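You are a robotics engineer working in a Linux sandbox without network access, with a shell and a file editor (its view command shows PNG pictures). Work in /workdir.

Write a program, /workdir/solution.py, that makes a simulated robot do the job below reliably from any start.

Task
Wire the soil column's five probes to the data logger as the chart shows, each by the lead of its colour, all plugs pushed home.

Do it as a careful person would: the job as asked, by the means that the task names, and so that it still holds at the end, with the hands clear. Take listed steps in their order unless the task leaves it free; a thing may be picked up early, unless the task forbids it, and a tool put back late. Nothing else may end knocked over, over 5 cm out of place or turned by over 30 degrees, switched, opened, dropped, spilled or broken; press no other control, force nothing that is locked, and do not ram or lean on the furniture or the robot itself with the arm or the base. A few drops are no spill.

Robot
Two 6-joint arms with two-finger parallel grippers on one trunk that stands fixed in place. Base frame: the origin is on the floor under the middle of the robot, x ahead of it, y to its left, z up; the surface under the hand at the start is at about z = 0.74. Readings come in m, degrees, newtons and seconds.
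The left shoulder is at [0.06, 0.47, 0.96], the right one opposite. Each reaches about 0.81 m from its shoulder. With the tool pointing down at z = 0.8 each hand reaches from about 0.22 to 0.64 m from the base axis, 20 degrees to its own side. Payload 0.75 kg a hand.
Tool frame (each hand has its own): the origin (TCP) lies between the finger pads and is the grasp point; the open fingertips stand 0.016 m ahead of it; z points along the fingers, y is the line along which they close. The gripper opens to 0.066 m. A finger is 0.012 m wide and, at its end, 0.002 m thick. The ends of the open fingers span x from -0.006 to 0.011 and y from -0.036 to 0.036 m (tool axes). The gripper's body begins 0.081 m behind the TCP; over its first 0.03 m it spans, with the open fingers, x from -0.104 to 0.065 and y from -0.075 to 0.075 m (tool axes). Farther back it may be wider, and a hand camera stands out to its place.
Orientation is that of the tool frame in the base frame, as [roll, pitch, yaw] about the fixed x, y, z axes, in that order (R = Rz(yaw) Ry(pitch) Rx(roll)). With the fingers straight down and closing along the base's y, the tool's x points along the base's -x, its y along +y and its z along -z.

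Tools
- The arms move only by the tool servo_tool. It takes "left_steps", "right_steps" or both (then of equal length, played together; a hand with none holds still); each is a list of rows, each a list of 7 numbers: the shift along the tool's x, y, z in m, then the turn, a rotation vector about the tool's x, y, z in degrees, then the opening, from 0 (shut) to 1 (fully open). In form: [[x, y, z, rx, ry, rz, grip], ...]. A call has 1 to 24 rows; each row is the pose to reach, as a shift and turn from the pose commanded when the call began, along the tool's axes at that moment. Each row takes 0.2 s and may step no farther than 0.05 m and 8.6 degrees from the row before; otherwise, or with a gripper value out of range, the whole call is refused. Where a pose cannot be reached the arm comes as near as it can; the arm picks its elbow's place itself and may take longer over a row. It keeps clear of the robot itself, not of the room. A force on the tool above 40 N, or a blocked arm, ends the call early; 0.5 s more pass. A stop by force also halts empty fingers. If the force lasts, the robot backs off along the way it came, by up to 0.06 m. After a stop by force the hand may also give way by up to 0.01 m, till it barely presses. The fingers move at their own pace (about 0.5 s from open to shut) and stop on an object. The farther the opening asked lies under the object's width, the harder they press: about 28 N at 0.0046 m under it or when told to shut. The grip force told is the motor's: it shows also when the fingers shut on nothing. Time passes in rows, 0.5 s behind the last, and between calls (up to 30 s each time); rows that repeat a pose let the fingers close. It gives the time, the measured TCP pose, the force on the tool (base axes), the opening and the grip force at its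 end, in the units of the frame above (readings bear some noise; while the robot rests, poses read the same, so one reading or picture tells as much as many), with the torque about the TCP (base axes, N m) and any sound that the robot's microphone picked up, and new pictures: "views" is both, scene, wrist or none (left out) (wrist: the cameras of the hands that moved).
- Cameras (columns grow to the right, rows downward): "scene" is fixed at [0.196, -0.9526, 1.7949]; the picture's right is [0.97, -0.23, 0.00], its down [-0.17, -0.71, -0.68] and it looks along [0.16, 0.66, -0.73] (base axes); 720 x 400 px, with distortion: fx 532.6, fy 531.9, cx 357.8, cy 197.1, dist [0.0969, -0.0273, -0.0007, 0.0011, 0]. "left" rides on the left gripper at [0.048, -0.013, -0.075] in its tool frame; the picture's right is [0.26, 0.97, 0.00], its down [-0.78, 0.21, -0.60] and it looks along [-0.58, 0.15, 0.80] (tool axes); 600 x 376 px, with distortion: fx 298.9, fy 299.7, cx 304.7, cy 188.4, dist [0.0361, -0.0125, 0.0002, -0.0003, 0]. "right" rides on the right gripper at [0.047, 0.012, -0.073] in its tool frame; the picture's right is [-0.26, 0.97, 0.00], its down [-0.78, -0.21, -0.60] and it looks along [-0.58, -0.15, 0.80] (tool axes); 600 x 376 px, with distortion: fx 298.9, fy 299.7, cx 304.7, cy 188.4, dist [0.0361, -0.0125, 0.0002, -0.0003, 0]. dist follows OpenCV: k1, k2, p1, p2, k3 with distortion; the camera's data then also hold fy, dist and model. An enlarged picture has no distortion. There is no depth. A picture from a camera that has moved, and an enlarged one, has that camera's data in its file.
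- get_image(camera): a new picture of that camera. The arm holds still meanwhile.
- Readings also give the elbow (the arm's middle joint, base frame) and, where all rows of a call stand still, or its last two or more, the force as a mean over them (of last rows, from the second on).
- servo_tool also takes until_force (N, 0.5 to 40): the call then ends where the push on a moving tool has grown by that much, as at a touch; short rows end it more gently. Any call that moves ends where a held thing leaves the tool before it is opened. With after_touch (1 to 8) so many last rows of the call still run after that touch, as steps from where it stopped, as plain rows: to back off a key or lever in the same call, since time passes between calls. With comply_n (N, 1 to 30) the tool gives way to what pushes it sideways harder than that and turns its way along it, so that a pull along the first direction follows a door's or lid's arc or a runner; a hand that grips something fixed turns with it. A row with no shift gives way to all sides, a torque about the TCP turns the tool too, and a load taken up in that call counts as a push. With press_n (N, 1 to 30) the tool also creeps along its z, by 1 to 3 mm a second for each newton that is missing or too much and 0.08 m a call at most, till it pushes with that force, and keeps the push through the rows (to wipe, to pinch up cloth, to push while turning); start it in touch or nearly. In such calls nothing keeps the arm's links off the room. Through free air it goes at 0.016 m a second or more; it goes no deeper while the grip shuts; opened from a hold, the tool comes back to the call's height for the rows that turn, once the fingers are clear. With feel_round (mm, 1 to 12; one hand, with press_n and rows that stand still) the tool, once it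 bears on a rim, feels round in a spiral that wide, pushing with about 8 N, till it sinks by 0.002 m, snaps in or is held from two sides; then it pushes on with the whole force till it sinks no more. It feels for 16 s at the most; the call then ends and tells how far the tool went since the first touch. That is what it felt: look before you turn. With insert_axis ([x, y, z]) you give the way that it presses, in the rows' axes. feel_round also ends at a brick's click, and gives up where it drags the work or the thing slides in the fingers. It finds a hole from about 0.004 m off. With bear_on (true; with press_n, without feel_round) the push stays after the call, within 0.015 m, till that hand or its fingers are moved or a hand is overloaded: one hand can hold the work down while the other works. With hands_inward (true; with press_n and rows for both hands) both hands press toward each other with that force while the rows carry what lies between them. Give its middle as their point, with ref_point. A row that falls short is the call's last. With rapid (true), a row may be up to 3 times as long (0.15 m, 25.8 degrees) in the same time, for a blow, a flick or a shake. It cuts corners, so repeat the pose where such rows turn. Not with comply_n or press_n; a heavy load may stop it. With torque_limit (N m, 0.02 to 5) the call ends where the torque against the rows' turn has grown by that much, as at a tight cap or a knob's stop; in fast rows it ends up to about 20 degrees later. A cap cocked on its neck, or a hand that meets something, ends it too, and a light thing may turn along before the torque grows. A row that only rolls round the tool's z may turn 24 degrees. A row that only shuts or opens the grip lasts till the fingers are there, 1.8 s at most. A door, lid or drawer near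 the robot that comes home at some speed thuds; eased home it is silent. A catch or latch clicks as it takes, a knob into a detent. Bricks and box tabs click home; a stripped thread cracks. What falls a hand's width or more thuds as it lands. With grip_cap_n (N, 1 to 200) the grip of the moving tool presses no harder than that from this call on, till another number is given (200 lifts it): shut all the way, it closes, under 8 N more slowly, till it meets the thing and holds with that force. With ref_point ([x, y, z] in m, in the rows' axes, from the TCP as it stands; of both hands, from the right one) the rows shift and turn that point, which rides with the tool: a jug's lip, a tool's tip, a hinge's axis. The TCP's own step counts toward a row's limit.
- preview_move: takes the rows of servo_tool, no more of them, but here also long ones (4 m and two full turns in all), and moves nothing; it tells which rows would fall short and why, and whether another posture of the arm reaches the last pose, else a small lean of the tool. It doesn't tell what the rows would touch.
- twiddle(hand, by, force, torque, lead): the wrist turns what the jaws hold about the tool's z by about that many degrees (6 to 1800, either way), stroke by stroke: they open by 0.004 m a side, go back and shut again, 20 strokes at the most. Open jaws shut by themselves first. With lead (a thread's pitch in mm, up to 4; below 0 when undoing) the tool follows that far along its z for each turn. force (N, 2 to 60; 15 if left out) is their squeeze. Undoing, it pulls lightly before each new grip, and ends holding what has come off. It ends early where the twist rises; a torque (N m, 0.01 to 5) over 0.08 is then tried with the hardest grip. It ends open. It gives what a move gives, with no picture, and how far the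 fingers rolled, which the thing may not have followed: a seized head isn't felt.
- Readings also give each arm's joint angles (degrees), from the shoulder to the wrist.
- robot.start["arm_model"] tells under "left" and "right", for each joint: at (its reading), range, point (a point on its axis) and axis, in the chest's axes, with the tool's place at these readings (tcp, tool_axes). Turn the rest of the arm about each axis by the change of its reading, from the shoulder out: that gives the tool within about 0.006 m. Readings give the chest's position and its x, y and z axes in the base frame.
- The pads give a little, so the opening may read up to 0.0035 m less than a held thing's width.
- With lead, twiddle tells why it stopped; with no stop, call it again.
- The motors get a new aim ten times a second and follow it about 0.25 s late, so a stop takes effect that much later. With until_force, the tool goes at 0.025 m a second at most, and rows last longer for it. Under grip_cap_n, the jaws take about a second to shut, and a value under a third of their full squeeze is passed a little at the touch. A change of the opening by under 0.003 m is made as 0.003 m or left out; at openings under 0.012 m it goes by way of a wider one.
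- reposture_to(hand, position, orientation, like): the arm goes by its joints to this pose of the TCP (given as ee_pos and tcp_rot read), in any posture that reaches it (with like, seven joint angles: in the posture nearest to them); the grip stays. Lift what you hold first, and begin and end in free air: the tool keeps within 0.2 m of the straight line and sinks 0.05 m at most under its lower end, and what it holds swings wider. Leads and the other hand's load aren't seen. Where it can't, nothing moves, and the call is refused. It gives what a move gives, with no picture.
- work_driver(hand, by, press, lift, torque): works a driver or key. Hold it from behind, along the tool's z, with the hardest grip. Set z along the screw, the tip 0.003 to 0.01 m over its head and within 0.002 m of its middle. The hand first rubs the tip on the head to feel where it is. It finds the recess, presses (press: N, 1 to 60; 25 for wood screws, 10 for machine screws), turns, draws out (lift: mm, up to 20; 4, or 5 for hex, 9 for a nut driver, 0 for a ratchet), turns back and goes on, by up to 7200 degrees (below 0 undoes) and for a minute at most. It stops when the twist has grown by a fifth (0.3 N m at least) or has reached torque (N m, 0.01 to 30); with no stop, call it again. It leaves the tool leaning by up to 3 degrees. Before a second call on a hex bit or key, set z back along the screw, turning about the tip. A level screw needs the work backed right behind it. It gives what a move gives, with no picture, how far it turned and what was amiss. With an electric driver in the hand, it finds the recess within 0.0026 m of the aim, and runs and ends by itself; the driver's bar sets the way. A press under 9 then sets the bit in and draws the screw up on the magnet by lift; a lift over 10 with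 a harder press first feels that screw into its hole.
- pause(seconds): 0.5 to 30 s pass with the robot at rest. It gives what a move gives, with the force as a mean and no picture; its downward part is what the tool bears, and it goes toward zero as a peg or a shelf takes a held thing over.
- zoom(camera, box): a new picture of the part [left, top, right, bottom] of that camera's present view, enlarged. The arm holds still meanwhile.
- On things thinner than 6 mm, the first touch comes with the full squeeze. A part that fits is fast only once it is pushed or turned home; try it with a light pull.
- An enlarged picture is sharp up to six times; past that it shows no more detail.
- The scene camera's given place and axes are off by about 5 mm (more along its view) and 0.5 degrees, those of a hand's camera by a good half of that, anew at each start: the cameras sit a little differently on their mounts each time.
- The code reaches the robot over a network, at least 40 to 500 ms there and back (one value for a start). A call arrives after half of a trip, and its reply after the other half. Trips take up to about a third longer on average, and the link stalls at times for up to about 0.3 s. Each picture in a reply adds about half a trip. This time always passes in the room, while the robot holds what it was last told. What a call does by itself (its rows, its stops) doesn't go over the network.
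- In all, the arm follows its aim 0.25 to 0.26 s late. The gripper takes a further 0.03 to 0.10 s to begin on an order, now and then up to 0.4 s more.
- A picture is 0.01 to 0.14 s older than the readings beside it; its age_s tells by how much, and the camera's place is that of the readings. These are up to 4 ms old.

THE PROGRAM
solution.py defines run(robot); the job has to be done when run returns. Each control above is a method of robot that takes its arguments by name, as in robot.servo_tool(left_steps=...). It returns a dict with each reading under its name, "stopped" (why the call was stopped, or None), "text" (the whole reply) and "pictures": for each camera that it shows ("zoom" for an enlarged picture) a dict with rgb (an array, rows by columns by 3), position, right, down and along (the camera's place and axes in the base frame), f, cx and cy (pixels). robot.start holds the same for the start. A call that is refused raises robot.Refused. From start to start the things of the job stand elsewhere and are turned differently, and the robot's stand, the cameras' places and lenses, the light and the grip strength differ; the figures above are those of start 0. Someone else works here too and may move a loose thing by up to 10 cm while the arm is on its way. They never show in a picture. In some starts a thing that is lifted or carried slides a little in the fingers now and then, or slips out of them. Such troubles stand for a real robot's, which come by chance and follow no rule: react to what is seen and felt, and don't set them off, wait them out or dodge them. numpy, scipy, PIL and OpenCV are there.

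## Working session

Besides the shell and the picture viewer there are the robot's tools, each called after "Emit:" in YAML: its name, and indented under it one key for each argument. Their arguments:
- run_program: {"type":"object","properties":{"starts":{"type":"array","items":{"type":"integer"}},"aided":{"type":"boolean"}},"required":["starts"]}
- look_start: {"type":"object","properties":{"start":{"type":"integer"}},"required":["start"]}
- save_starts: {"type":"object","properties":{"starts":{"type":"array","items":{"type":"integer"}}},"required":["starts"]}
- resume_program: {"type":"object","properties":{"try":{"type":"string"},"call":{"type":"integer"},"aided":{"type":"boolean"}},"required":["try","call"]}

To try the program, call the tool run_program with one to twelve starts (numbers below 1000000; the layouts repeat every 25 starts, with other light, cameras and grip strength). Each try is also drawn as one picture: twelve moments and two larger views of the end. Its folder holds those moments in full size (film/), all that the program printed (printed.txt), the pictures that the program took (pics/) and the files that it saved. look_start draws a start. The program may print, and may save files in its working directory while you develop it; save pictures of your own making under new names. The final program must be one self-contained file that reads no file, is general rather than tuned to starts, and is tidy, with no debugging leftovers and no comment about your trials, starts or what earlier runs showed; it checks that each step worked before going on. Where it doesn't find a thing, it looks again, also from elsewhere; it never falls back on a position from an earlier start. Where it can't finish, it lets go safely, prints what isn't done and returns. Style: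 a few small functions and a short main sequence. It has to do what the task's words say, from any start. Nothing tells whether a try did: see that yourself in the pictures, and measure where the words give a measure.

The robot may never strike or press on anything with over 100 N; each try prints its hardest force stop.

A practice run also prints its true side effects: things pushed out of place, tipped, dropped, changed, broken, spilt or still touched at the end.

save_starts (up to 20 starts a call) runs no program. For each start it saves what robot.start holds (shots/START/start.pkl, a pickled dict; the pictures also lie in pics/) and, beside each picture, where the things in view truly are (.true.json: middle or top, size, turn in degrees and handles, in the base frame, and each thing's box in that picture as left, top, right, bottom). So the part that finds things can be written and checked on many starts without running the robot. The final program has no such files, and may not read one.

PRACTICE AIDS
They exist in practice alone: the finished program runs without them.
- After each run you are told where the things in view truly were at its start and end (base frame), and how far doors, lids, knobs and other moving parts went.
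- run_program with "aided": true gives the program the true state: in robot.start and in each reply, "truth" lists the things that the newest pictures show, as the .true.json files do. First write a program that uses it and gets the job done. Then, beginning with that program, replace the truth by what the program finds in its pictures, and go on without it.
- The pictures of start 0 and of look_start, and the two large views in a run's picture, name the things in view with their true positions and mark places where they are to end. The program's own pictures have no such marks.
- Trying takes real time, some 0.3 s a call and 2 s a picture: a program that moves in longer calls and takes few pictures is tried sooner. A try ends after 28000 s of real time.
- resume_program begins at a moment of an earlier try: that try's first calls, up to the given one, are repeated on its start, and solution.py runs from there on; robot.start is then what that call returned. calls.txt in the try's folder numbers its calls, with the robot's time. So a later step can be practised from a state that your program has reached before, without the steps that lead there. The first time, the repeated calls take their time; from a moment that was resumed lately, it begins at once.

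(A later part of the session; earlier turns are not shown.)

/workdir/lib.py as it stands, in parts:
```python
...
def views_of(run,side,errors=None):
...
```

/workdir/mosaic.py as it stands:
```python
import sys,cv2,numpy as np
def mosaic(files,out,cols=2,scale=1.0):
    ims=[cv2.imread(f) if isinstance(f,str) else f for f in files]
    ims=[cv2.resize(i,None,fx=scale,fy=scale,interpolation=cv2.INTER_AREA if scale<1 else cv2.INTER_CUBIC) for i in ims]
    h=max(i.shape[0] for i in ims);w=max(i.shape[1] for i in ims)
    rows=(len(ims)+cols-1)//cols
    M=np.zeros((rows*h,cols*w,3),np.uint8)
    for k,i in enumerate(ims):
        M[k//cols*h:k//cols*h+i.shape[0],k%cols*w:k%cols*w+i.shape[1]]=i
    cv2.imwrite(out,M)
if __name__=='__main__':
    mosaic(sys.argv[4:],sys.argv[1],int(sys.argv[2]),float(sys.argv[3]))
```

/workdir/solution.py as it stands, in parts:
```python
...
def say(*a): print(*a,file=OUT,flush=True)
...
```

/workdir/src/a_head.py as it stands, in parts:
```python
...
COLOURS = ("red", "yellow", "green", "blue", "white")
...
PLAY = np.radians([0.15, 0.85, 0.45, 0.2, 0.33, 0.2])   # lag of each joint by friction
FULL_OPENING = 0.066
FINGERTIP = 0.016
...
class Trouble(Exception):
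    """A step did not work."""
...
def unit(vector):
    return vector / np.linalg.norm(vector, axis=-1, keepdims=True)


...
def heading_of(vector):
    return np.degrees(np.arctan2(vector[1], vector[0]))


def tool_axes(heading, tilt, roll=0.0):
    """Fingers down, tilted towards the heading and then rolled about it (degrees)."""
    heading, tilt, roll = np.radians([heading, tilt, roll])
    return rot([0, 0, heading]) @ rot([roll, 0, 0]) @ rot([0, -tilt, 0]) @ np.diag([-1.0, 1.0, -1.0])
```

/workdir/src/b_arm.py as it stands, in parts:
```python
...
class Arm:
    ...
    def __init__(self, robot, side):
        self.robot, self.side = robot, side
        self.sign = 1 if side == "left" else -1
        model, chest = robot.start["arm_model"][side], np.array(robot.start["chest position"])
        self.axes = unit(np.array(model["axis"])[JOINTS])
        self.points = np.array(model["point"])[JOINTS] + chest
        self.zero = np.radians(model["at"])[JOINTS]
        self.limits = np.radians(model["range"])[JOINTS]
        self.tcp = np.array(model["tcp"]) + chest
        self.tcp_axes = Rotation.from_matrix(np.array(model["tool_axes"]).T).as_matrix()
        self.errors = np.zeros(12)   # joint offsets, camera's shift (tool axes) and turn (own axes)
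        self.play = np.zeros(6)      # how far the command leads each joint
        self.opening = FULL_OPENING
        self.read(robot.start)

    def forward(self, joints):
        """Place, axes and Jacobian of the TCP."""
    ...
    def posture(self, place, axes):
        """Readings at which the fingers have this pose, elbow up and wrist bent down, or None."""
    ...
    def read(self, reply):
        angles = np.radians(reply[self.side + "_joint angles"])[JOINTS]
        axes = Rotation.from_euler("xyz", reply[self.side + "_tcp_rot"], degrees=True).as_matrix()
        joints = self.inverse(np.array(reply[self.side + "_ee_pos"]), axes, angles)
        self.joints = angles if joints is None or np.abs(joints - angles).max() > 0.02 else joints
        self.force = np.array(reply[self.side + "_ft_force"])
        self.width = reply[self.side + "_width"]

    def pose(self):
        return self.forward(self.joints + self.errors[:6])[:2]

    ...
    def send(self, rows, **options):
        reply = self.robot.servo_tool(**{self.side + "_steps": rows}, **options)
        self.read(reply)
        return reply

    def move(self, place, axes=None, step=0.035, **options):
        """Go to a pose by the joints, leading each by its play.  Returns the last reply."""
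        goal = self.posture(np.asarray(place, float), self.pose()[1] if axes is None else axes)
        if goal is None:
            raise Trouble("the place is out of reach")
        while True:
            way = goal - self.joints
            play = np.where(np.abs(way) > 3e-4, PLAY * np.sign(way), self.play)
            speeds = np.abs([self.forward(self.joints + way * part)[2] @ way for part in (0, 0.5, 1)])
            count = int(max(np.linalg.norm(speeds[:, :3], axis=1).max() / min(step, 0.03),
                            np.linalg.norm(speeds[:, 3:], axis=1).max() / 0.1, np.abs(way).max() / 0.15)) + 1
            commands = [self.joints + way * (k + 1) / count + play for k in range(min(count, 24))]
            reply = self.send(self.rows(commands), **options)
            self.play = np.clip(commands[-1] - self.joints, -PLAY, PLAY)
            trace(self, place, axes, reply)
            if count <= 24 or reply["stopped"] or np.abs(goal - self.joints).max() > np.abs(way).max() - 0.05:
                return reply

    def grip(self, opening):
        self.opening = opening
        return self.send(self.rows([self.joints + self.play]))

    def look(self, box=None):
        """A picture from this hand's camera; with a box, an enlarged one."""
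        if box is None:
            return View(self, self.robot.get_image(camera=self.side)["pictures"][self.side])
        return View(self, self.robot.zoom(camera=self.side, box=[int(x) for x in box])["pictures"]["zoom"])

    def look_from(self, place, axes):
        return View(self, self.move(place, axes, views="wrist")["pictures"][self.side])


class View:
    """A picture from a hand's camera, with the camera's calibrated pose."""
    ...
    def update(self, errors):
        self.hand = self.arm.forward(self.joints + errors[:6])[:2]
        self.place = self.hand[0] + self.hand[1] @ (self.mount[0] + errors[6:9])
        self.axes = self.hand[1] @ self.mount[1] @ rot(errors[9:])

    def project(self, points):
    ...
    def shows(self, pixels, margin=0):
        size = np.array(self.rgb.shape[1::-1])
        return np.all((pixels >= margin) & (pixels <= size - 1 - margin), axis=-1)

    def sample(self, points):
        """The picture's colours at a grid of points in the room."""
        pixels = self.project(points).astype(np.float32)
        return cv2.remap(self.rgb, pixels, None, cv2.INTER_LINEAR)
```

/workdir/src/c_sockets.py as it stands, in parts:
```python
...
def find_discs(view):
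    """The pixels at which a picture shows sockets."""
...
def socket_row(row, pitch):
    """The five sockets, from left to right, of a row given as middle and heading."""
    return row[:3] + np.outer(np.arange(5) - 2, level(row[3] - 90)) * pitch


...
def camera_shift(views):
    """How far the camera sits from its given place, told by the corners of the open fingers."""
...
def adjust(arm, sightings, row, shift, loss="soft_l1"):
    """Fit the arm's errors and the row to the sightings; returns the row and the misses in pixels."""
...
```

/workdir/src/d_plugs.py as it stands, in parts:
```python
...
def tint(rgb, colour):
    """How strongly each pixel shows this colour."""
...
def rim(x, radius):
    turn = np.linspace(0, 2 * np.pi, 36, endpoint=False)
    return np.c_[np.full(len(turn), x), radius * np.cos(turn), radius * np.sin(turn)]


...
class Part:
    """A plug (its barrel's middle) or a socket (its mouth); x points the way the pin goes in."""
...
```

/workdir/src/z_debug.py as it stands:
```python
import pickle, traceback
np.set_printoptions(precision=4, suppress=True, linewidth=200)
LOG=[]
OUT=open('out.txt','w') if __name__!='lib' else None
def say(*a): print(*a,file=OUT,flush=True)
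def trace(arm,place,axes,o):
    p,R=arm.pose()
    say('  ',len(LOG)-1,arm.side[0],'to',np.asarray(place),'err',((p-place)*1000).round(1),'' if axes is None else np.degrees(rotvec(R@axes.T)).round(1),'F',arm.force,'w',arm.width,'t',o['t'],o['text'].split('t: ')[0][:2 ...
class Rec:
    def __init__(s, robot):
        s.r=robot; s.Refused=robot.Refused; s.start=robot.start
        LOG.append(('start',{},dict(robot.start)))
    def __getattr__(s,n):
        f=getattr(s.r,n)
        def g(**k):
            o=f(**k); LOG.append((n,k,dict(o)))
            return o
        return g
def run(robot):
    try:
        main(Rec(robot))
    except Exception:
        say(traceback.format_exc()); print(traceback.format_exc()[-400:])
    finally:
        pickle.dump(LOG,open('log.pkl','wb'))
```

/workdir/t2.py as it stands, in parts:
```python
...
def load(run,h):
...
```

View /workdir/v/a.png

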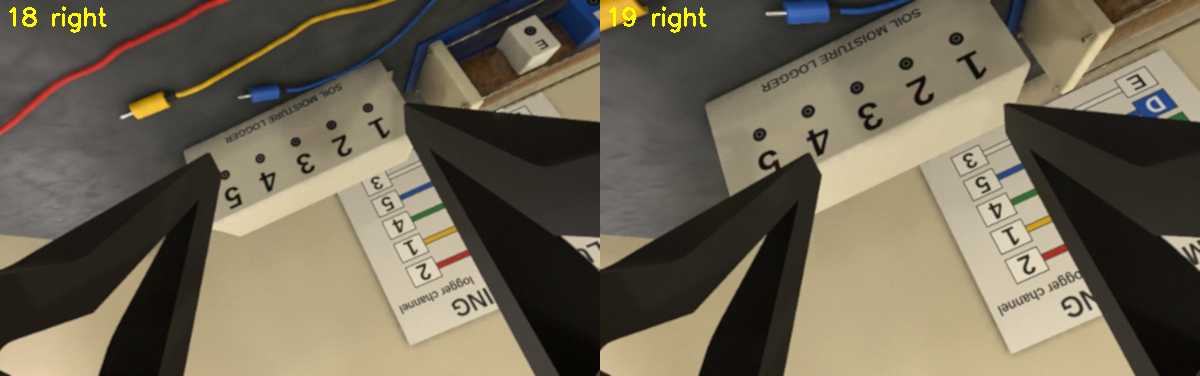

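```bash
cd /workdir; cat > t19.py <<'E'
from lib import *
a,V=views_of('runs/014_start19','right')
L=pickle.load(open('runs/014_start19/log.pkl','rb'))
V=[v for v in V if v.call>=19]
S=[]
for v in V:
    d=find_discs(v)
    print(v.call,L[v.call][2]['pictures']['right'].get('age_s'),len(L[v.call][1]['right_steps']),L[v.call][2]['t']-L[v.call-1][2]['t'],np.degrees(v.joints).round(1),L[v.call][2]['right_joint angles'])
    if len(d)==0: continue
    d=d[np.argsort(d[:,0])]
    S.append((v,[(4-k,p) for k,p in enumerate(d)]))
row=np.array([0.59,-0.13,0.793,0])
row,m=adjust(a,[s for s in S if s[0].call!=24],row,camera_shift(V))
print(np.degrees(a.errors[:6]).round(2),(a.errors[6:9]*1000).round(1),np.degrees(a.errors[9:]).round(2),row,m.round(1))
ims=[]
for v in V:
    v.update(a.errors);im=v.rgb[...,::-1].copy()
    for p in v.project(socket_row(row,0.045)): cv2.circle(im,tuple(p.astype(int)),4,(255,0,255),1)
    ims.append(im)
mosaic(ims,'v/a.png',3,1)
print(L[24][2]['text']); print(L[24][2]['pictures']['right'].keys())
E
python3 t19.py
```

```text
19 0.099 4 1.6999999999999957 [ 44.6  19.1 100.9 -38.3  30.   76.8] [44.6, 19.1, 0.0, 100.9, -38.2, 30.0, 76.7]
20 0.089 9 2.6000000000000014 [20.4 28.2 93.2 36.1 31.8 -0.5] [20.4, 28.3, 0.0, 93.2, 36.1, 31.7, -0.5]
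21 0.093 6 2.200000000000003 [ 16.3  43.3  62.6  27.4  64.9 -15.5] [16.3, 43.2, 0.0, 62.8, 27.4, 64.8, -15.5]
22 0.093 8 2.5 [ 38.6  33.8  76.6 -22.8  53.2  18.3] [38.6, 33.8, 0.0, 76.7, -22.9, 53.1, 18.4]
23 0.069 9 2.6999999999999957 [28.4 56.9 24.6 -3.2 95.3 30.9] [28.3, 57.0, 0.0, 24.5, -3.2, 95.3, 30.9]
24 0.093 6 2.1000000000000014 [ 33.7  35.7  68.5 -11.1  59.7  65.9] [33.7, 35.7, 0.0, 68.5, -11.1, 59.6, 65.9]
25 0.083 7 2.3999999999999986 [33.2 32.3 84.1 -4.2 32.1 30.8] [33.2, 32.3, 0.0, 84.2, -4.0, 32.1, 30.7]
26 0.071 3 1.3999999999999986 [25.6 26.2 93.1 -2.8 31.8 31.2] [25.6, 26.3, 0.0, 93.0, -2.8, 31.8, 31.3]
[ 0.   -0.09 -0.15  0.06 -0.99  0.06] [-0.  0. -0.] [-0.    0.01  0.  ] [ 0.5934 -0.1483  0.793   0.0295] [ 9.2 10.  11.5 13.9 17.4 18.7 17.3 17.  19.9 17.3  3.5  2.7  2.9  4.6  3.2  2.2  1.   1.5  3.6  2.5  2.4]
t: 61.0
left_ee_pos: [0.2651, 0.457, 1.0335]
left_tcp_rot: [-176.3, 1.3, 178.1]
left_ft_force: [2.8, 0.1, 0.2]
left_torque: [-0.03, 0.01, -0.03]
left_width: 0.0661
left_grip_force: 0.1
left_joint angles: [-0.1, -30.0, 0.0, 123.2, 3.8, 85.6, -2.4]
left_elbow: [-0.0378, 0.4699, 1.25]
right_ee_pos: [0.5531, -0.181, 0.9064]
right_tcp_rot: [169.9, 16.3, 150.6]
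right_ft_force: [9.3, 5.7, -0.8]
right_torque: [-0.06, 0.18, -0.04]
right_width: 0.0661
right_grip_force: 0.1
right_joint angles: [33.7, 35.7, 0.0, 68.5, -11.1, 59.6, 65.9]
right_elbow: [0.2461, -0.3459, 1.1688]
right joints allow a turn about the tool's z of: [110.0, -240.0]
chest position: [0.0001, -0.0001, 0.9599]
chest axes: [[1.0, 0.0, 0.0], [0.0, 1.0, 0.0], [0.0, 0.0, 1.0]]
dict_keys(['position', 'right', 'down', 'along', 'f', 'cx', 'cy', 'fy', 'dist', 'model', 'age_s', 'rgb'])
```

View /workdir/v/a.png

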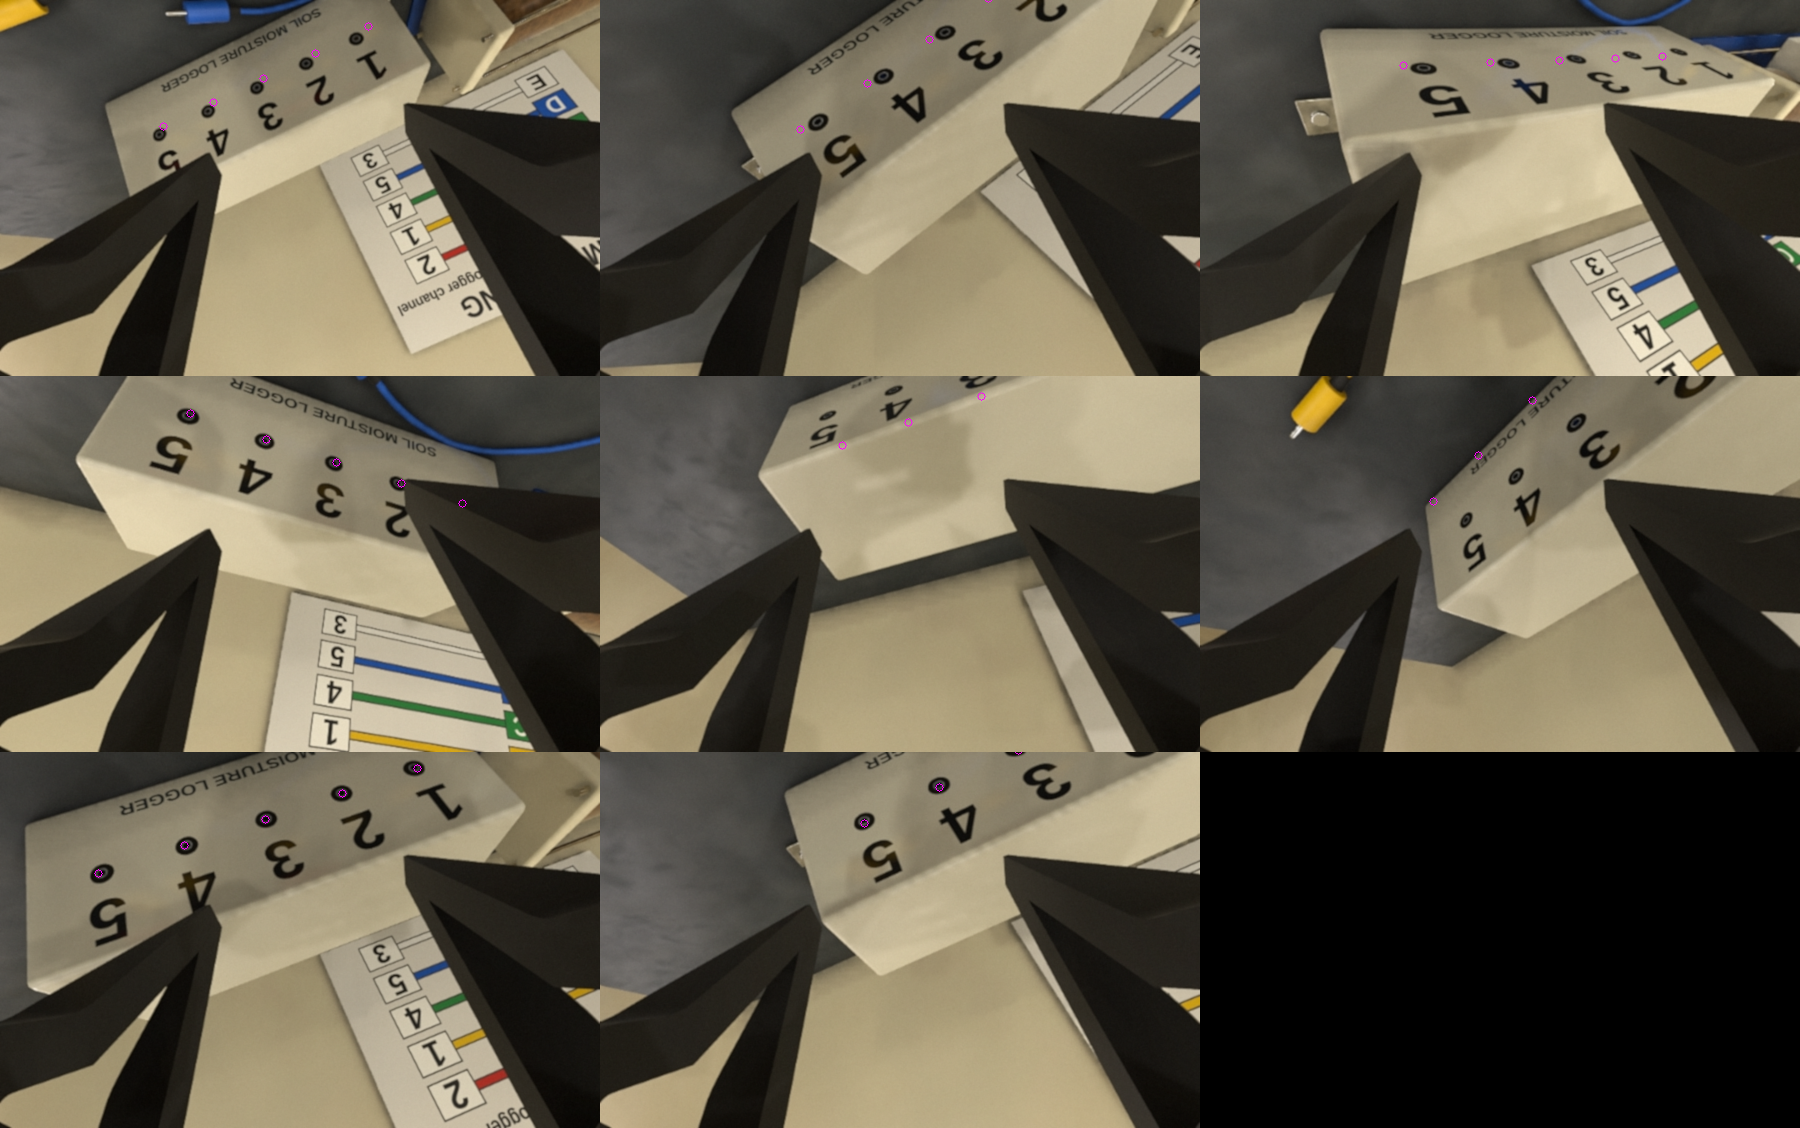

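```bash
cd /workdir; cat > t19.py <<'E'
from lib import *
a,V=views_of('runs/014_start19','right')
V=[v for v in V if v.call>=19]
S=[]
for v in V:
    d=find_discs(v)
    if v.call==21: d=np.array([[223,68],[308,63],[376,59],[431,55.5],[479,52]])
    if v.call==23: d=np.array([[228,39],[294,14]])
    d=d[np.argsort(d[:,0])]
    S.append((v,[(4-k,p) for k,p in enumerate(d)]))
shift=camera_shift(V);print(shift)
for drop in ((),(24,),(23,24)):
  for sp in (1,5):
    expected=np.r_[np.zeros(6),shift,np.zeros(3),0.59,-0.13,0.793,0]
    spread=np.r_[np.radians([0.3,1,1,2,2,2])*sp,[0.0005*sp]*3,np.radians([0.3]*3)*sp,0.1,0.1,0.002*sp,2]
    def mis(g,drop=drop):
        so=socket_row(g[12:],0.045);r=[]
        for v,p in S:
            if v.call in drop: continue
            v.update(g[:12]);r+=[v.project(so[n])-px for n,px in p]
        return np.ravel(r)
    g=least_squares(lambda g:np.r_[mis(g)/0.4,(g-expected)/spread],expected,x_scale=spread).x
    print(drop,np.degrees(g[:6]).round(2),(g[6:9]*1000).round(1),np.degrees(g[9:12]).round(2),g[12:],np.linalg.norm(mis(g,()).reshape(-1,2),axis=1).round(1))
E
python3 t19.py
```

```text
[ 0.0007 -0.0002 -0.0011]
() [ 0.06 -5.7   4.04  0.01 -5.11 -2.34] [ 3.4 -6.4 15.7] [-2.79 -1.74  1.34] [ 0.6115 -0.1497  0.8219 -2.6395] [ 7.4  7.8  7.8  7.2  6.2  9.6 10.2 10.8 10.6  5.4  3.4  1.9  3.4 12.7  8.4  6.4  6.2 22.7 28.5 28.2 30.1 33.3  2.3  3.1  3.2  2.6  3.2 11.1 11.8]
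() [ 1.81 -9.68  5.76  0.54 -6.2  -5.88] [16.2 -0.6 33.9] [-6.6  -4.26  2.86] [ 0.6069 -0.1295  0.8432 -3.1704] [ 7.7  7.9  7.6  6.5  4.5 10.  12.  14.5 12.1  5.5  3.5  2.8  5.3 13.   7.8  6.2  6.1 18.2 27.8 28.3 28.2 29.3  5.9  2.7  1.9  1.   3.7 12.2 14.9]
(24,) [ 0.04 -2.49  4.73 -2.76 -4.29  5.17] [ 1.2  5.3 -3.7] [ 0.15  2.24 -0.17] [ 0.5857 -0.1477  0.7953 -1.7836] [ 2.9  1.1  0.3  0.5  0.3  2.4  1.5  0.6  2.   2.   2.   1.7  1.6  1.   0.6  1.3  2.   2.2  4.8 56.9 63.5 71.7  0.9  0.3  0.5  1.1  2.4  0.5  0.1]
(24,) [ 0.58 -2.88  4.63 -2.88 -4.09  5.34] [ 0.9  7.9 -6.4] [ 0.34  1.99 -0.62] [ 0.5822 -0.1419  0.8013 -1.0115] [ 2.   0.7  0.5  0.9  0.8  1.8  0.9  0.8  1.8  1.8  1.8  1.6  1.4  0.2  0.8  1.4  2.2  1.8  4.3 58.1 65.  73.7  0.3  0.1  0.5  1.5  2.7  0.7  0.9]
(23, 24) [ 0.01 -0.47  1.37 -1.4  -3.79  2.16] [ 0.4  1.7 -1.9] [ 0.48  0.58 -0.22] [ 0.5974 -0.145   0.7922 -0.3794] [ 1.4  0.8  0.3  0.2  0.5  0.3  0.8  1.4  0.4  0.7  0.6  0.7  0.1  1.1  0.7  0.3  0.8 24.2 24.5 43.1 49.  56.6  0.7  0.5  0.5  0.7  0.8  2.3  1.5]
(23, 24) [ 0.23 -0.71  1.99 -1.88 -3.72  3.26] [-1.7  3.4 -4.5] [ 0.97  0.96 -0.38] [ 0.5931 -0.1436  0.7928 -0.3448] [ 1.4  0.6  0.2  0.4  0.6  0.5  0.4  1.1  0.5  0.8  0.6  0.9  0.6  0.4  0.4  0.2  1.  19.4 18.9 46.8 53.2 61.4  0.8  0.3  0.3  0.7  1.   1.6  0.7]
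```

```bash
cd /workdir; cat >> t19.py <<'E'
print()
g=None
expected=np.r_[np.zeros(6),shift,np.zeros(3),0.59,-0.13,0.793,0]
spread=np.r_[np.radians([0.3,1,1,2,2,2]),[0.0005]*3,np.radians([0.3]*3),0.1,0.1,0.002,2]
g=least_squares(lambda g:np.r_[mis(g,(23,24))/0.4,(g-expected)/spread],expected,x_scale=spread).x
so=socket_row(g[12:],0.045)
for i,(v,p) in enumerate(S):
    if i==0: continue
    dirs={'j%d'%k:np.eye(6)[k] for k in range(6)};dirs['back']=S[i-1][0].joints-v.joints
    out=[]
    for n,d in dirs.items():
        def f(x):
            e=g[:12].copy();e[:6]+=d*x[0];v.update(e);return np.ravel([v.project(so[n])-px for n,px in p])
        r=least_squares(f,[0.]);out.append('%s %.2f (%.1f)'%(n,r.x[0] if n=='back' else np.degrees(r.x[0]),np.sqrt(np.mean(r.fun**2))))
    print(v.call,' | '.join(out))
E
python3 t19.py | tail -8
```

```text
20 j0 0.02 (0.6) | j1 0.05 (0.4) | j2 0.04 (0.4) | j3 -0.07 (0.6) | j4 0.08 (0.4) | j5 -0.25 (0.7) | back 0.00 (0.5)
21 j0 -0.01 (0.4) | j1 0.01 (0.4) | j2 0.01 (0.4) | j3 -0.02 (0.4) | j4 0.00 (0.4) | j5 -0.04 (0.4) | back -0.00 (0.4)
22 j0 0.01 (0.5) | j1 0.03 (0.4) | j2 0.03 (0.5) | j3 0.08 (0.4) | j4 0.03 (0.5) | j5 0.26 (0.5) | back 0.00 (0.5)
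23 j0 -0.37 (16.6) | j1 -2.50 (4.4) | j2 -2.28 (0.6) | j3 -0.78 (16.4) | j4 -2.30 (4.3) | j5 -6.08 (16.7) | back 0.30 (7.1)
24 j0 0.63 (34.4) | j1 3.48 (11.3) | j2 3.45 (1.5) | j3 2.84 (31.8) | j4 5.20 (13.7) | j5 8.59 (34.7) | back -0.44 (16.8)
25 j0 -0.02 (0.4) | j1 -0.02 (0.3) | j2 -0.02 (0.3) | j3 -0.08 (0.3) | j4 -0.04 (0.4) | j5 -0.08 (0.4) | back -0.00 (0.5)
26 j0 0.05 (1.2) | j1 -0.08 (1.0) | j2 -0.08 (0.9) | j3 0.19 (1.2) | j4 -0.16 (0.8) | j5 0.76 (1.3) | back 0.01 (0.8)
```

```bash
cd /workdir; cat > e9.py <<'E'

def main(robot):
    say(robot.start['right_joint angles'], find_discs(type('V',(),{'rgb':robot.start['pictures']['right']['rgb']})).round(1).tolist())
    for k in range(3):
        o=robot.get_image(camera='right')
        say(o.get('t'),o.get('right_joint angles'),find_discs(type('V',(),{'rgb':o['pictures']['right']['rgb']})).round(1).tolist(), o['pictures']['right']['position'])
    say(robot.start['pictures']['right']['position'])
    o=robot.pause(seconds=1); say(o['right_joint angles'])
E
cat src/*.py e9.py > solution.py
```

```text
(no output)
```

Emit:
resume_program:
  try: "runs/014_start19"
  call: 24
  aided: true

```text
start 19: the program ran to its end; ended at 64 s after 4 calls; force stops 0; side effects: none; picture: runs/015_start19/film.png
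truly, at the start (base frame, m): red lead middle [0.43, -0.018, 0.743]; red plug middle [0.404, 0.346, 0.747], turned 21.0 degrees; red plug middle [0.456, -0.382, 0.747], turned 5.0 degrees; yellow lead middle [0.53, 0.114, 0.743]; yellow plug middle [0.557, 0.476, 0.747], turned -6.0 degrees; yellow plug middle [0.497, -0.247, 0.747], turned 13.0 degrees; green lead middle [0.364, 0.165, 0.743]; green plug middle [0.396, 0.527, 0.747], turned 179.0 degrees; green plug middle [0.332, -0.198, 0.747], turned 91.0 degrees; blue lead middle [0.505, 0.175, 0.744]; blue plug middle [0.469, 0.525, 0.747], turned -167.0 degrees; blue plug middle [0.55, -0.15, 0.747], turned -26.0 degrees; white lead middle [0.369, 0.022, 0.744]; white plug middle [0.341, 0.383, 0.747], turned 5.0 degrees; white plug middle [0.373, -0.342, 0.747], turned 180.0 degrees
truly, at the end (base frame, m): red lead middle [0.43, -0.018, 0.743]; red plug middle [0.404, 0.346, 0.747], turned 21.0 degrees; red plug middle [0.456, -0.382, 0.747], turned 5.0 degrees; yellow lead middle [0.53, 0.114, 0.743]; yellow plug middle [0.557, 0.476, 0.747], turned -6.0 degrees; yellow plug middle [0.497, -0.247, 0.747], turned 13.0 degrees; green lead middle [0.364, 0.165, 0.743]; green plug middle [0.396, 0.527, 0.747], turned 179.0 degrees; blue lead middle [0.505, 0.175, 0.744]; blue plug middle [0.469, 0.525, 0.747], turned -167.0 degrees; blue plug middle [0.55, -0.15, 0.747], turned -26.0 degrees; white lead middle [0.369, 0.022, 0.744]; white plug middle [0.341, 0.383, 0.747], turned 5.0 degrees; white plug middle [0.373, -0.342, 0.747], turned 180.0 degrees
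```

```bash
cd /workdir; cat runs/015_start19/out.txt; cat runs/014_start19/calls.txt | cut -c1-200 | sed -n 20,28p
```

```text
[33.7, 35.7, 0.0, 68.5, -11.1, 59.6, 65.9] [[375.8, 46.4], [265.8, 143.6], [315.6, 99.8]]
None None [[360.8, 39.0], [255.2, 137.3], [303.1, 92.9]] [ 0.491  -0.1503  0.9613]
None None [[337.8, 27.5], [237.8, 127.6], [283.4, 82.2]] [ 0.4922 -0.1493  0.9637]
None None [[336.1, 26.6], [236.4, 126.9], [281.8, 81.4]] [ 0.4923 -0.1492  0.964 ]
[ 0.4939 -0.1485  0.9657]
[33.8, 35.5, 0.0, 69.0, -11.2, 59.5, 66.0]
20 51.5 s servo_tool
21 53.7 s servo_tool
22 56.2 s servo_tool
23 58.9 s servo_tool
24 61.0 s servo_tool
25 63.4 s servo_tool
26 64.8 s servo_tool
```

```bash
cd /workdir; python3 - <<'E'
s=open('src/b_arm.py').read()
a=s.index('    def move(self');b=s.index('    def grip(self')
s=s[:a]+'''    def move(self, place, axes=None, step=0.035, **options):
        """Go smoothly to a pose by the joints, leading each by its play.  Returns the last reply."""
        goal = self.posture(np.asarray(place, float), self.pose()[1] if axes is None else axes)
        if goal is None:
            raise Trouble("the place is out of reach")
        start, way = self.joints, goal - self.joints
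        play = np.where(np.abs(way) > 3e-4, PLAY * np.sign(way), self.play)
        speeds = np.abs([self.forward(start + way * part)[2] @ way for part in (0, 0.5, 1)])
        count = int(max(np.linalg.norm(speeds[:, :3], axis=1).max() / step,
                        np.linalg.norm(speeds[:, 3:], axis=1).max() / 0.11, (np.abs(way) / JOINT_STEP).max())) + 1
        steps = np.convolve(np.ones(count), np.ones(3 if count > 1 and step > 0.02 else 1))
        commands = start + play + np.outer(np.cumsum(steps) / steps.sum(), way)
        for first in range(0, len(commands), 24):
            reply = self.send(self.rows(commands[first:first + 24]), **options)
            self.play = np.clip(commands[first:first + 24][-1] - self.joints, -PLAY, PLAY)
            if reply["stopped"]:
                break
        trace(self, place, axes, reply)
        return reply

    def rest(self):
        """Wait until the arm has stopped swinging."""
        for _ in range(6):
            if self.still:
                break
            before = self.joints
            self.read(self.robot.pause(seconds=0.5))
            self.play = np.clip(self.play + before - self.joints, -PLAY, PLAY)
            self.still = np.abs(self.joints - before).max() < 0.001

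'''+s[b:]
s=s.replace('''        self.read(reply)
        return reply

    def move''','''        self.read(reply)
        self.still = False
        return reply

    def move''')
s=s.replace('''        self.opening = FULL_OPENING
''','''        self.opening = FULL_OPENING
        self.still = True
''')
s=s.replace('''        if box is None:
            return View''','''        self.rest()
        if box is None:
            return View''')
s=s.replace('''        return View(self, self.move(place, axes, views="wrist")["pictures"][self.side])''','''        self.move(place, axes)
        return self.look()''')
open('src/b_arm.py','w').write(s)
s=open('src/a_head.py').read()
s=s.replace('FULL_OPENING =','JOINT_STEP = np.array([0.1, 0.08, 0.08, 0.14, 0.14, 0.14])   # rad in one row, at most\nFULL_OPENING =')
open('src/a_head.py','w').write(s)
E
cat > src/e_chart.py <<'E'
# ---------------------------------------------------------------- chart and probes

def glyph(mask):
    """A mark cut out, scaled to a common size and normalised for comparison."""
    left, top, width, height = cv2.boundingRect((mask > 0.5 * mask.max()).astype(np.uint8))
    cut = cv2.resize(mask[top:top + height, left:left + width].astype(np.float32), (18, 26), interpolation=cv2.INTER_AREA)
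    cut = cv2.GaussianBlur(np.pad(cut, 3), (0, 0), 1.3)[3:-3, 3:-3].ravel()
    return unit(cut - cut.mean())


def digit_scores(mask):
    """How much a mark is like each of the digits 1 to 5."""
    drawn = [[cv2.putText(np.zeros((120, 120), np.uint8), digit, (20, 100), font, 3, 1, 10) for digit in "12345"]
             for font in (cv2.FONT_HERSHEY_SIMPLEX, cv2.FONT_HERSHEY_DUPLEX, cv2.FONT_HERSHEY_COMPLEX)]
    return np.max([[glyph(digit) @ glyph(mask) for digit in font] for font in drawn], axis=0)


def line_end(picture, colour):
    """Column and row of the right end of the chart's line of this colour, or None."""
    strength = cv2.blur(tint(picture, colour), (15, 1))
    lines = np.clip(strength - np.maximum(np.roll(strength, 14, 0), np.roll(strength, -14, 0)), 0, None)
    _, labels, stats, _ = cv2.connectedComponentsWithStats((lines > max(0.35 * lines.max(), 12)).astype(np.uint8))
    if len(stats) < 2 or stats[1:, cv2.CC_STAT_WIDTH].max() < 50:
        return None
    rows, columns = np.nonzero(labels == 1 + stats[1:, cv2.CC_STAT_WIDTH].argmax())
    return columns.max(), int(rows[columns > columns.max() - 20].mean())


def read_chart(view, middle):
    """The channel number for each colour, from a picture of the wall round this point, or None."""
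    ups, lefts = np.arange(0.2, -0.2, -0.001), np.arange(0.3, -0.3, -0.001)
    picture = view.sample(middle + np.stack(np.broadcast_arrays(0.0, lefts, ups[:, None]), -1))
    DEBUG['chart']=picture
    ends = [line_end(picture, colour) for colour in COLOURS[:4]]
    if None in ends:
        return None
    pitch = int(np.diff(np.sort([row for _, row in ends])).min())
    if pitch < 15 or np.ptp([column for column, _ in ends]) > pitch:
        return None
    scores = np.zeros((5, 5))        # the white lead gets the number that is left over
    for number, (column, row) in enumerate(ends):
        box = cv2.getRectSubPix(picture.max(2), (int(1.6 * pitch), pitch), (column + 0.6 * pitch, float(row)))
        ink = np.clip(np.median(box) - cv2.resize(box, None, fx=3, fy=3, interpolation=cv2.INTER_CUBIC), 0, None)
        _, labels, stats, centres = cv2.connectedComponentsWithStats((ink > 0.5 * ink.max()).astype(np.uint8))
        sizes = stats[:, 2:4] / (3 * pitch)
        marks = np.flatnonzero((sizes[:, 1] > 0.3) & (sizes[:, 0] > 0.12) & (sizes.max(1) < 0.72))
        if len(marks):
            mark = marks[np.linalg.norm(centres[marks] - np.array(ink.shape[::-1]) / 2, axis=1).argmin()]
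            scores[number] = digit_scores(ink * cv2.dilate((labels == mark).astype(np.uint8), np.ones((5, 5))))
    digits = linear_sum_assignment(-scores)[1]
    say('chart',pitch,scores[:4].round(2).tolist())
    if np.any(scores.argmax(1)[:4] != digits[:4]) or scores.max(1)[:4].min() < 0.4:
        return None
    return dict(zip(COLOURS, digits + 1))


def find_channels(arm, probes):
    """Look at the chart on the wall, from several places if need be."""
    middle = probes[2].middle + [0.2, -0.2, 0.16]
    for x, y, z in ((0.38, 0, 0.98), (0.43, 0.05, 1.0), (0.38, -0.06, 1.02), (0.38, 0.12, 0.98), (0.32, 0.05, 1.05)):
        place = np.array([x, max(middle[1] + y, 0.02), z])
        axes = tool_axes(heading_of(middle - place) - 8, 50)
        if arm.posture(place, axes) is not None:
            view = arm.look_from(place, axes)
            channels = read_chart(view, middle) or read_chart(arm.look(box_round(view, middle, 150)), middle)
            if channels:
                return channels
    raise Trouble("the chart could not be read")


def probes_by_colour(probes, views):
    """Tell each probe's colour from its face round the socket."""
    scores = []
    for probe in probes:
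        face = probe.middle + rim(0, 0.0085)[None]
        rgb = np.median([view.sample(face)[0] for view in views if view.shows(view.project(face)).all()], axis=0)
        rgb = np.median(rgb, axis=0)
        scores.append([tint(rgb, colour) / rgb.max() for colour in COLOURS])
    say('probes',np.round(scores,2).tolist())
    return {COLOURS[colour]: probes[number] for number, colour in zip(*linear_sum_assignment(-np.array(scores)))}


E
sed -i 's/^LOG=\[\]/LOG=[];DEBUG={}/' src/z_debug.py
cat > t20.py <<'E'
from lib import *
import lib
lib.say=print
ims=[]
for s in (1,8,10,19,11,21):
    run='runs/014_start%d'%s
    e,S=pickle.load(open(run+'/left.pkl','rb'))
    a,V=views_of(run,'left',e)
    mid=S[2]+[0.2,-0.2,0.16]
    if s in (11,21): VV=[v for v in V if v.call in (11,12)]
    else:
        k=[i for i,v in enumerate(V) if v.zoom][0];VV=V[k-1:k+1]
    for v in VV:
        print(s,v.call,read_chart(v,mid));ims.append(DEBUG['chart'][...,::-1].copy())
    print({k:round(p.middle[1],2) for k,p in probes_by_colour([Part(p,np.eye(3)) for p in S],V[1:9]).items()})
mosaic(ims,'v/a.png',4,0.75)
E
python3 t20.py
```

```text
chart 39 [[0.31, 0.94, 0.46, -0.11, 0.09], [0.95, 0.54, 0.36, 0.35, 0.19], [0.47, -0.01, 0.31, 0.82, 0.14], [0.02, 0.16, 0.55, -0.15, 0.83]]
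1 10 {'red': np.int64(2), 'yellow': np.int64(1), 'green': np.int64(4), 'blue': np.int64(5), 'white': np.int64(3)}
chart 39 [[0.3, 0.94, 0.48, -0.12, 0.09], [0.96, 0.51, 0.29, 0.33, 0.15], [0.42, 0.01, 0.28, 0.82, 0.13], [0.09, 0.22, 0.6, -0.1, 0.88]]
1 11 {'red': np.int64(2), 'yellow': np.int64(1), 'green': np.int64(4), 'blue': np.int64(5), 'white': np.int64(3)}
probes [[0.67, 0.0, 0.0, 0.0, 0.19], [0.0, 0.78, 0.0, 0.0, 0.02], [0.0, 0.0, 0.83, 0.0, 0.36], [0.0, 0.0, 0.0, 0.6, 0.25], [0.0, 0.0, 0.0, 0.0, 0.99]]
{'red': np.float64(0.33), 'yellow': np.float64(0.26), 'green': np.float64(0.19), 'blue': np.float64(0.12), 'white': np.float64(0.05)}
chart 40 [[0.17, 0.89, 0.43, -0.14, 0.02], [0.94, 0.49, 0.36, 0.43, 0.16], [0.52, 0.02, 0.31, 0.72, 0.13], [0.05, 0.15, 0.51, -0.22, 0.82]]
8 11 {'red': np.int64(2), 'yellow': np.int64(1), 'green': np.int64(4), 'blue': np.int64(5), 'white': np.int64(3)}
chart 40 [[0.26, 0.93, 0.47, -0.14, 0.07], [0.94, 0.51, 0.33, 0.37, 0.16], [0.45, 0.01, 0.3, 0.8, 0.14], [0.0, 0.0, 0.0, 0.0, 0.0]]
8 12 None
probes [[0.61, 0.0, 0.0, 0.0, 0.3], [0.0, 0.67, 0.0, 0.0, 0.04], [0.0, 0.0, 0.85, 0.0, 0.41], [0.0, 0.0, 0.0, 0.62, 0.25], [0.0, 0.0, 0.0, 0.0, 0.92]]
{'red': np.float64(0.37), 'yellow': np.float64(0.3), 'green': np.float64(0.23), 'blue': np.float64(0.16), 'white': np.float64(0.09)}
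chart 39 [[0.24, 0.92, 0.45, -0.12, 0.06], [0.95, 0.52, 0.38, 0.4, 0.19], [0.52, -0.0, 0.36, 0.77, 0.17], [0.11, 0.17, 0.56, -0.17, 0.83]]
10 11 {'red': np.int64(2), 'yellow': np.int64(1), 'green': np.int64(4), 'blue': np.int64(5), 'white': np.int64(3)}
chart 39 [[0.28, 0.94, 0.47, -0.15, 0.08], [0.94, 0.53, 0.35, 0.35, 0.17], [0.43, 0.01, 0.28, 0.82, 0.13], [0.08, 0.2, 0.59, -0.15, 0.89]]
10 12 {'red': np.int64(2), 'yellow': np.int64(1), 'green': np.int64(4), 'blue': np.int64(5), 'white': np.int64(3)}
probes [[0.21, 0.0, 0.0, 0.0, 0.57], [0.0, 0.69, 0.0, 0.0, 0.04], [0.0, 0.0, 0.89, 0.0, 0.39], [0.0, 0.0, 0.0, 0.54, 0.32], [0.0, 0.0, 0.0, 0.0, 0.93]]
{'red': np.float64(0.43), 'yellow': np.float64(0.36), 'green': np.float64(0.29), 'blue': np.float64(0.22), 'white': np.float64(0.15)}
chart 39 [[0.27, 0.91, 0.47, -0.1, 0.08], [0.94, 0.55, 0.37, 0.36, 0.18], [0.43, 0.0, 0.29, 0.84, 0.13], [0.05, 0.17, 0.55, -0.09, 0.83]]
19 11 {'red': np.int64(2), 'yellow': np.int64(1), 'green': np.int64(4), 'blue': np.int64(5), 'white': np.int64(3)}
chart 39 [[0.31, 0.95, 0.47, -0.12, 0.1], [0.95, 0.53, 0.32, 0.34, 0.17], [0.42, -0.01, 0.28, 0.82, 0.13], [0.0, 0.0, 0.0, 0.0, 0.0]]
19 12 None
probes [[0.0, 0.0, 0.0, 0.0, 0.8], [0.0, 0.73, 0.0, 0.0, 0.04], [0.0, 0.0, 0.84, 0.0, 0.34], [0.0, 0.0, 0.0, 0.65, 0.23], [0.0, 0.0, 0.0, 0.0, 0.99]]
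{'red': np.float64(0.43), 'yellow': np.float64(0.36), 'green': np.float64(0.29), 'blue': np.float64(0.22), 'white': np.float64(0.15)}
chart 39 [[0.28, 0.92, 0.47, -0.1, 0.08], [0.95, 0.51, 0.33, 0.35, 0.18], [0.45, 0.02, 0.27, 0.81, 0.11], [0.05, 0.14, 0.55, -0.2, 0.84]]
11 11 {'red': np.int64(2), 'yellow': np.int64(1), 'green': np.int64(4), 'blue': np.int64(5), 'white': np.int64(3)}
chart 38 [[0.27, 0.94, 0.48, -0.14, 0.09], [0.95, 0.5, 0.33, 0.35, 0.17], [0.43, 0.02, 0.3, 0.81, 0.14], [0.04, 0.15, 0.55, -0.16, 0.83]]
11 12 {'red': np.int64(2), 'yellow': np.int64(1), 'green': np.int64(4), 'blue': np.int64(5), 'white': np.int64(3)}
probes [[0.72, 0.0, 0.0, 0.0, 0.15], [0.0, 0.72, 0.0, 0.0, 0.02], [0.0, 0.0, 0.88, 0.0, 0.38], [0.0, 0.0, 0.0, 0.62, 0.21], [0.0, 0.0, 0.0, 0.0, 0.94]]
{'red': np.float64(0.38), 'yellow': np.float64(0.31), 'green': np.float64(0.24), 'blue': np.float64(0.17), 'white': np.float64(0.1)}
chart 39 [[0.29, 0.92, 0.5, -0.11, 0.1], [0.95, 0.53, 0.34, 0.37, 0.18], [0.45, 0.01, 0.3, 0.82, 0.13], [0.05, 0.17, 0.55, -0.12, 0.83]]
21 11 {'red': np.int64(2), 'yellow': np.int64(1), 'green': np.int64(4), 'blue': np.int64(5), 'white': np.int64(3)}
chart 39 [[0.29, 0.94, 0.47, -0.13, 0.09], [0.95, 0.52, 0.32, 0.34, 0.18], [0.44, 0.02, 0.3, 0.83, 0.13], [0.08, 0.19, 0.59, -0.15, 0.87]]
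21 12 {'red': np.int64(2), 'yellow': np.int64(1), 'green': np.int64(4), 'blue': np.int64(5), 'white': np.int64(3)}
probes [[0.7, 0.0, 0.0, 0.0, 0.16], [0.0, 0.72, 0.0, 0.0, 0.03], [0.0, 0.0, 0.86, 0.0, 0.38], [0.0, 0.0, 0.0, 0.63, 0.22], [0.0, 0.0, 0.0, 0.0, 0.95]]
{'red': np.float64(0.46), 'yellow': np.float64(0.39), 'green': np.float64(0.32), 'blue': np.float64(0.25), 'white': np.float64(0.18)}
```

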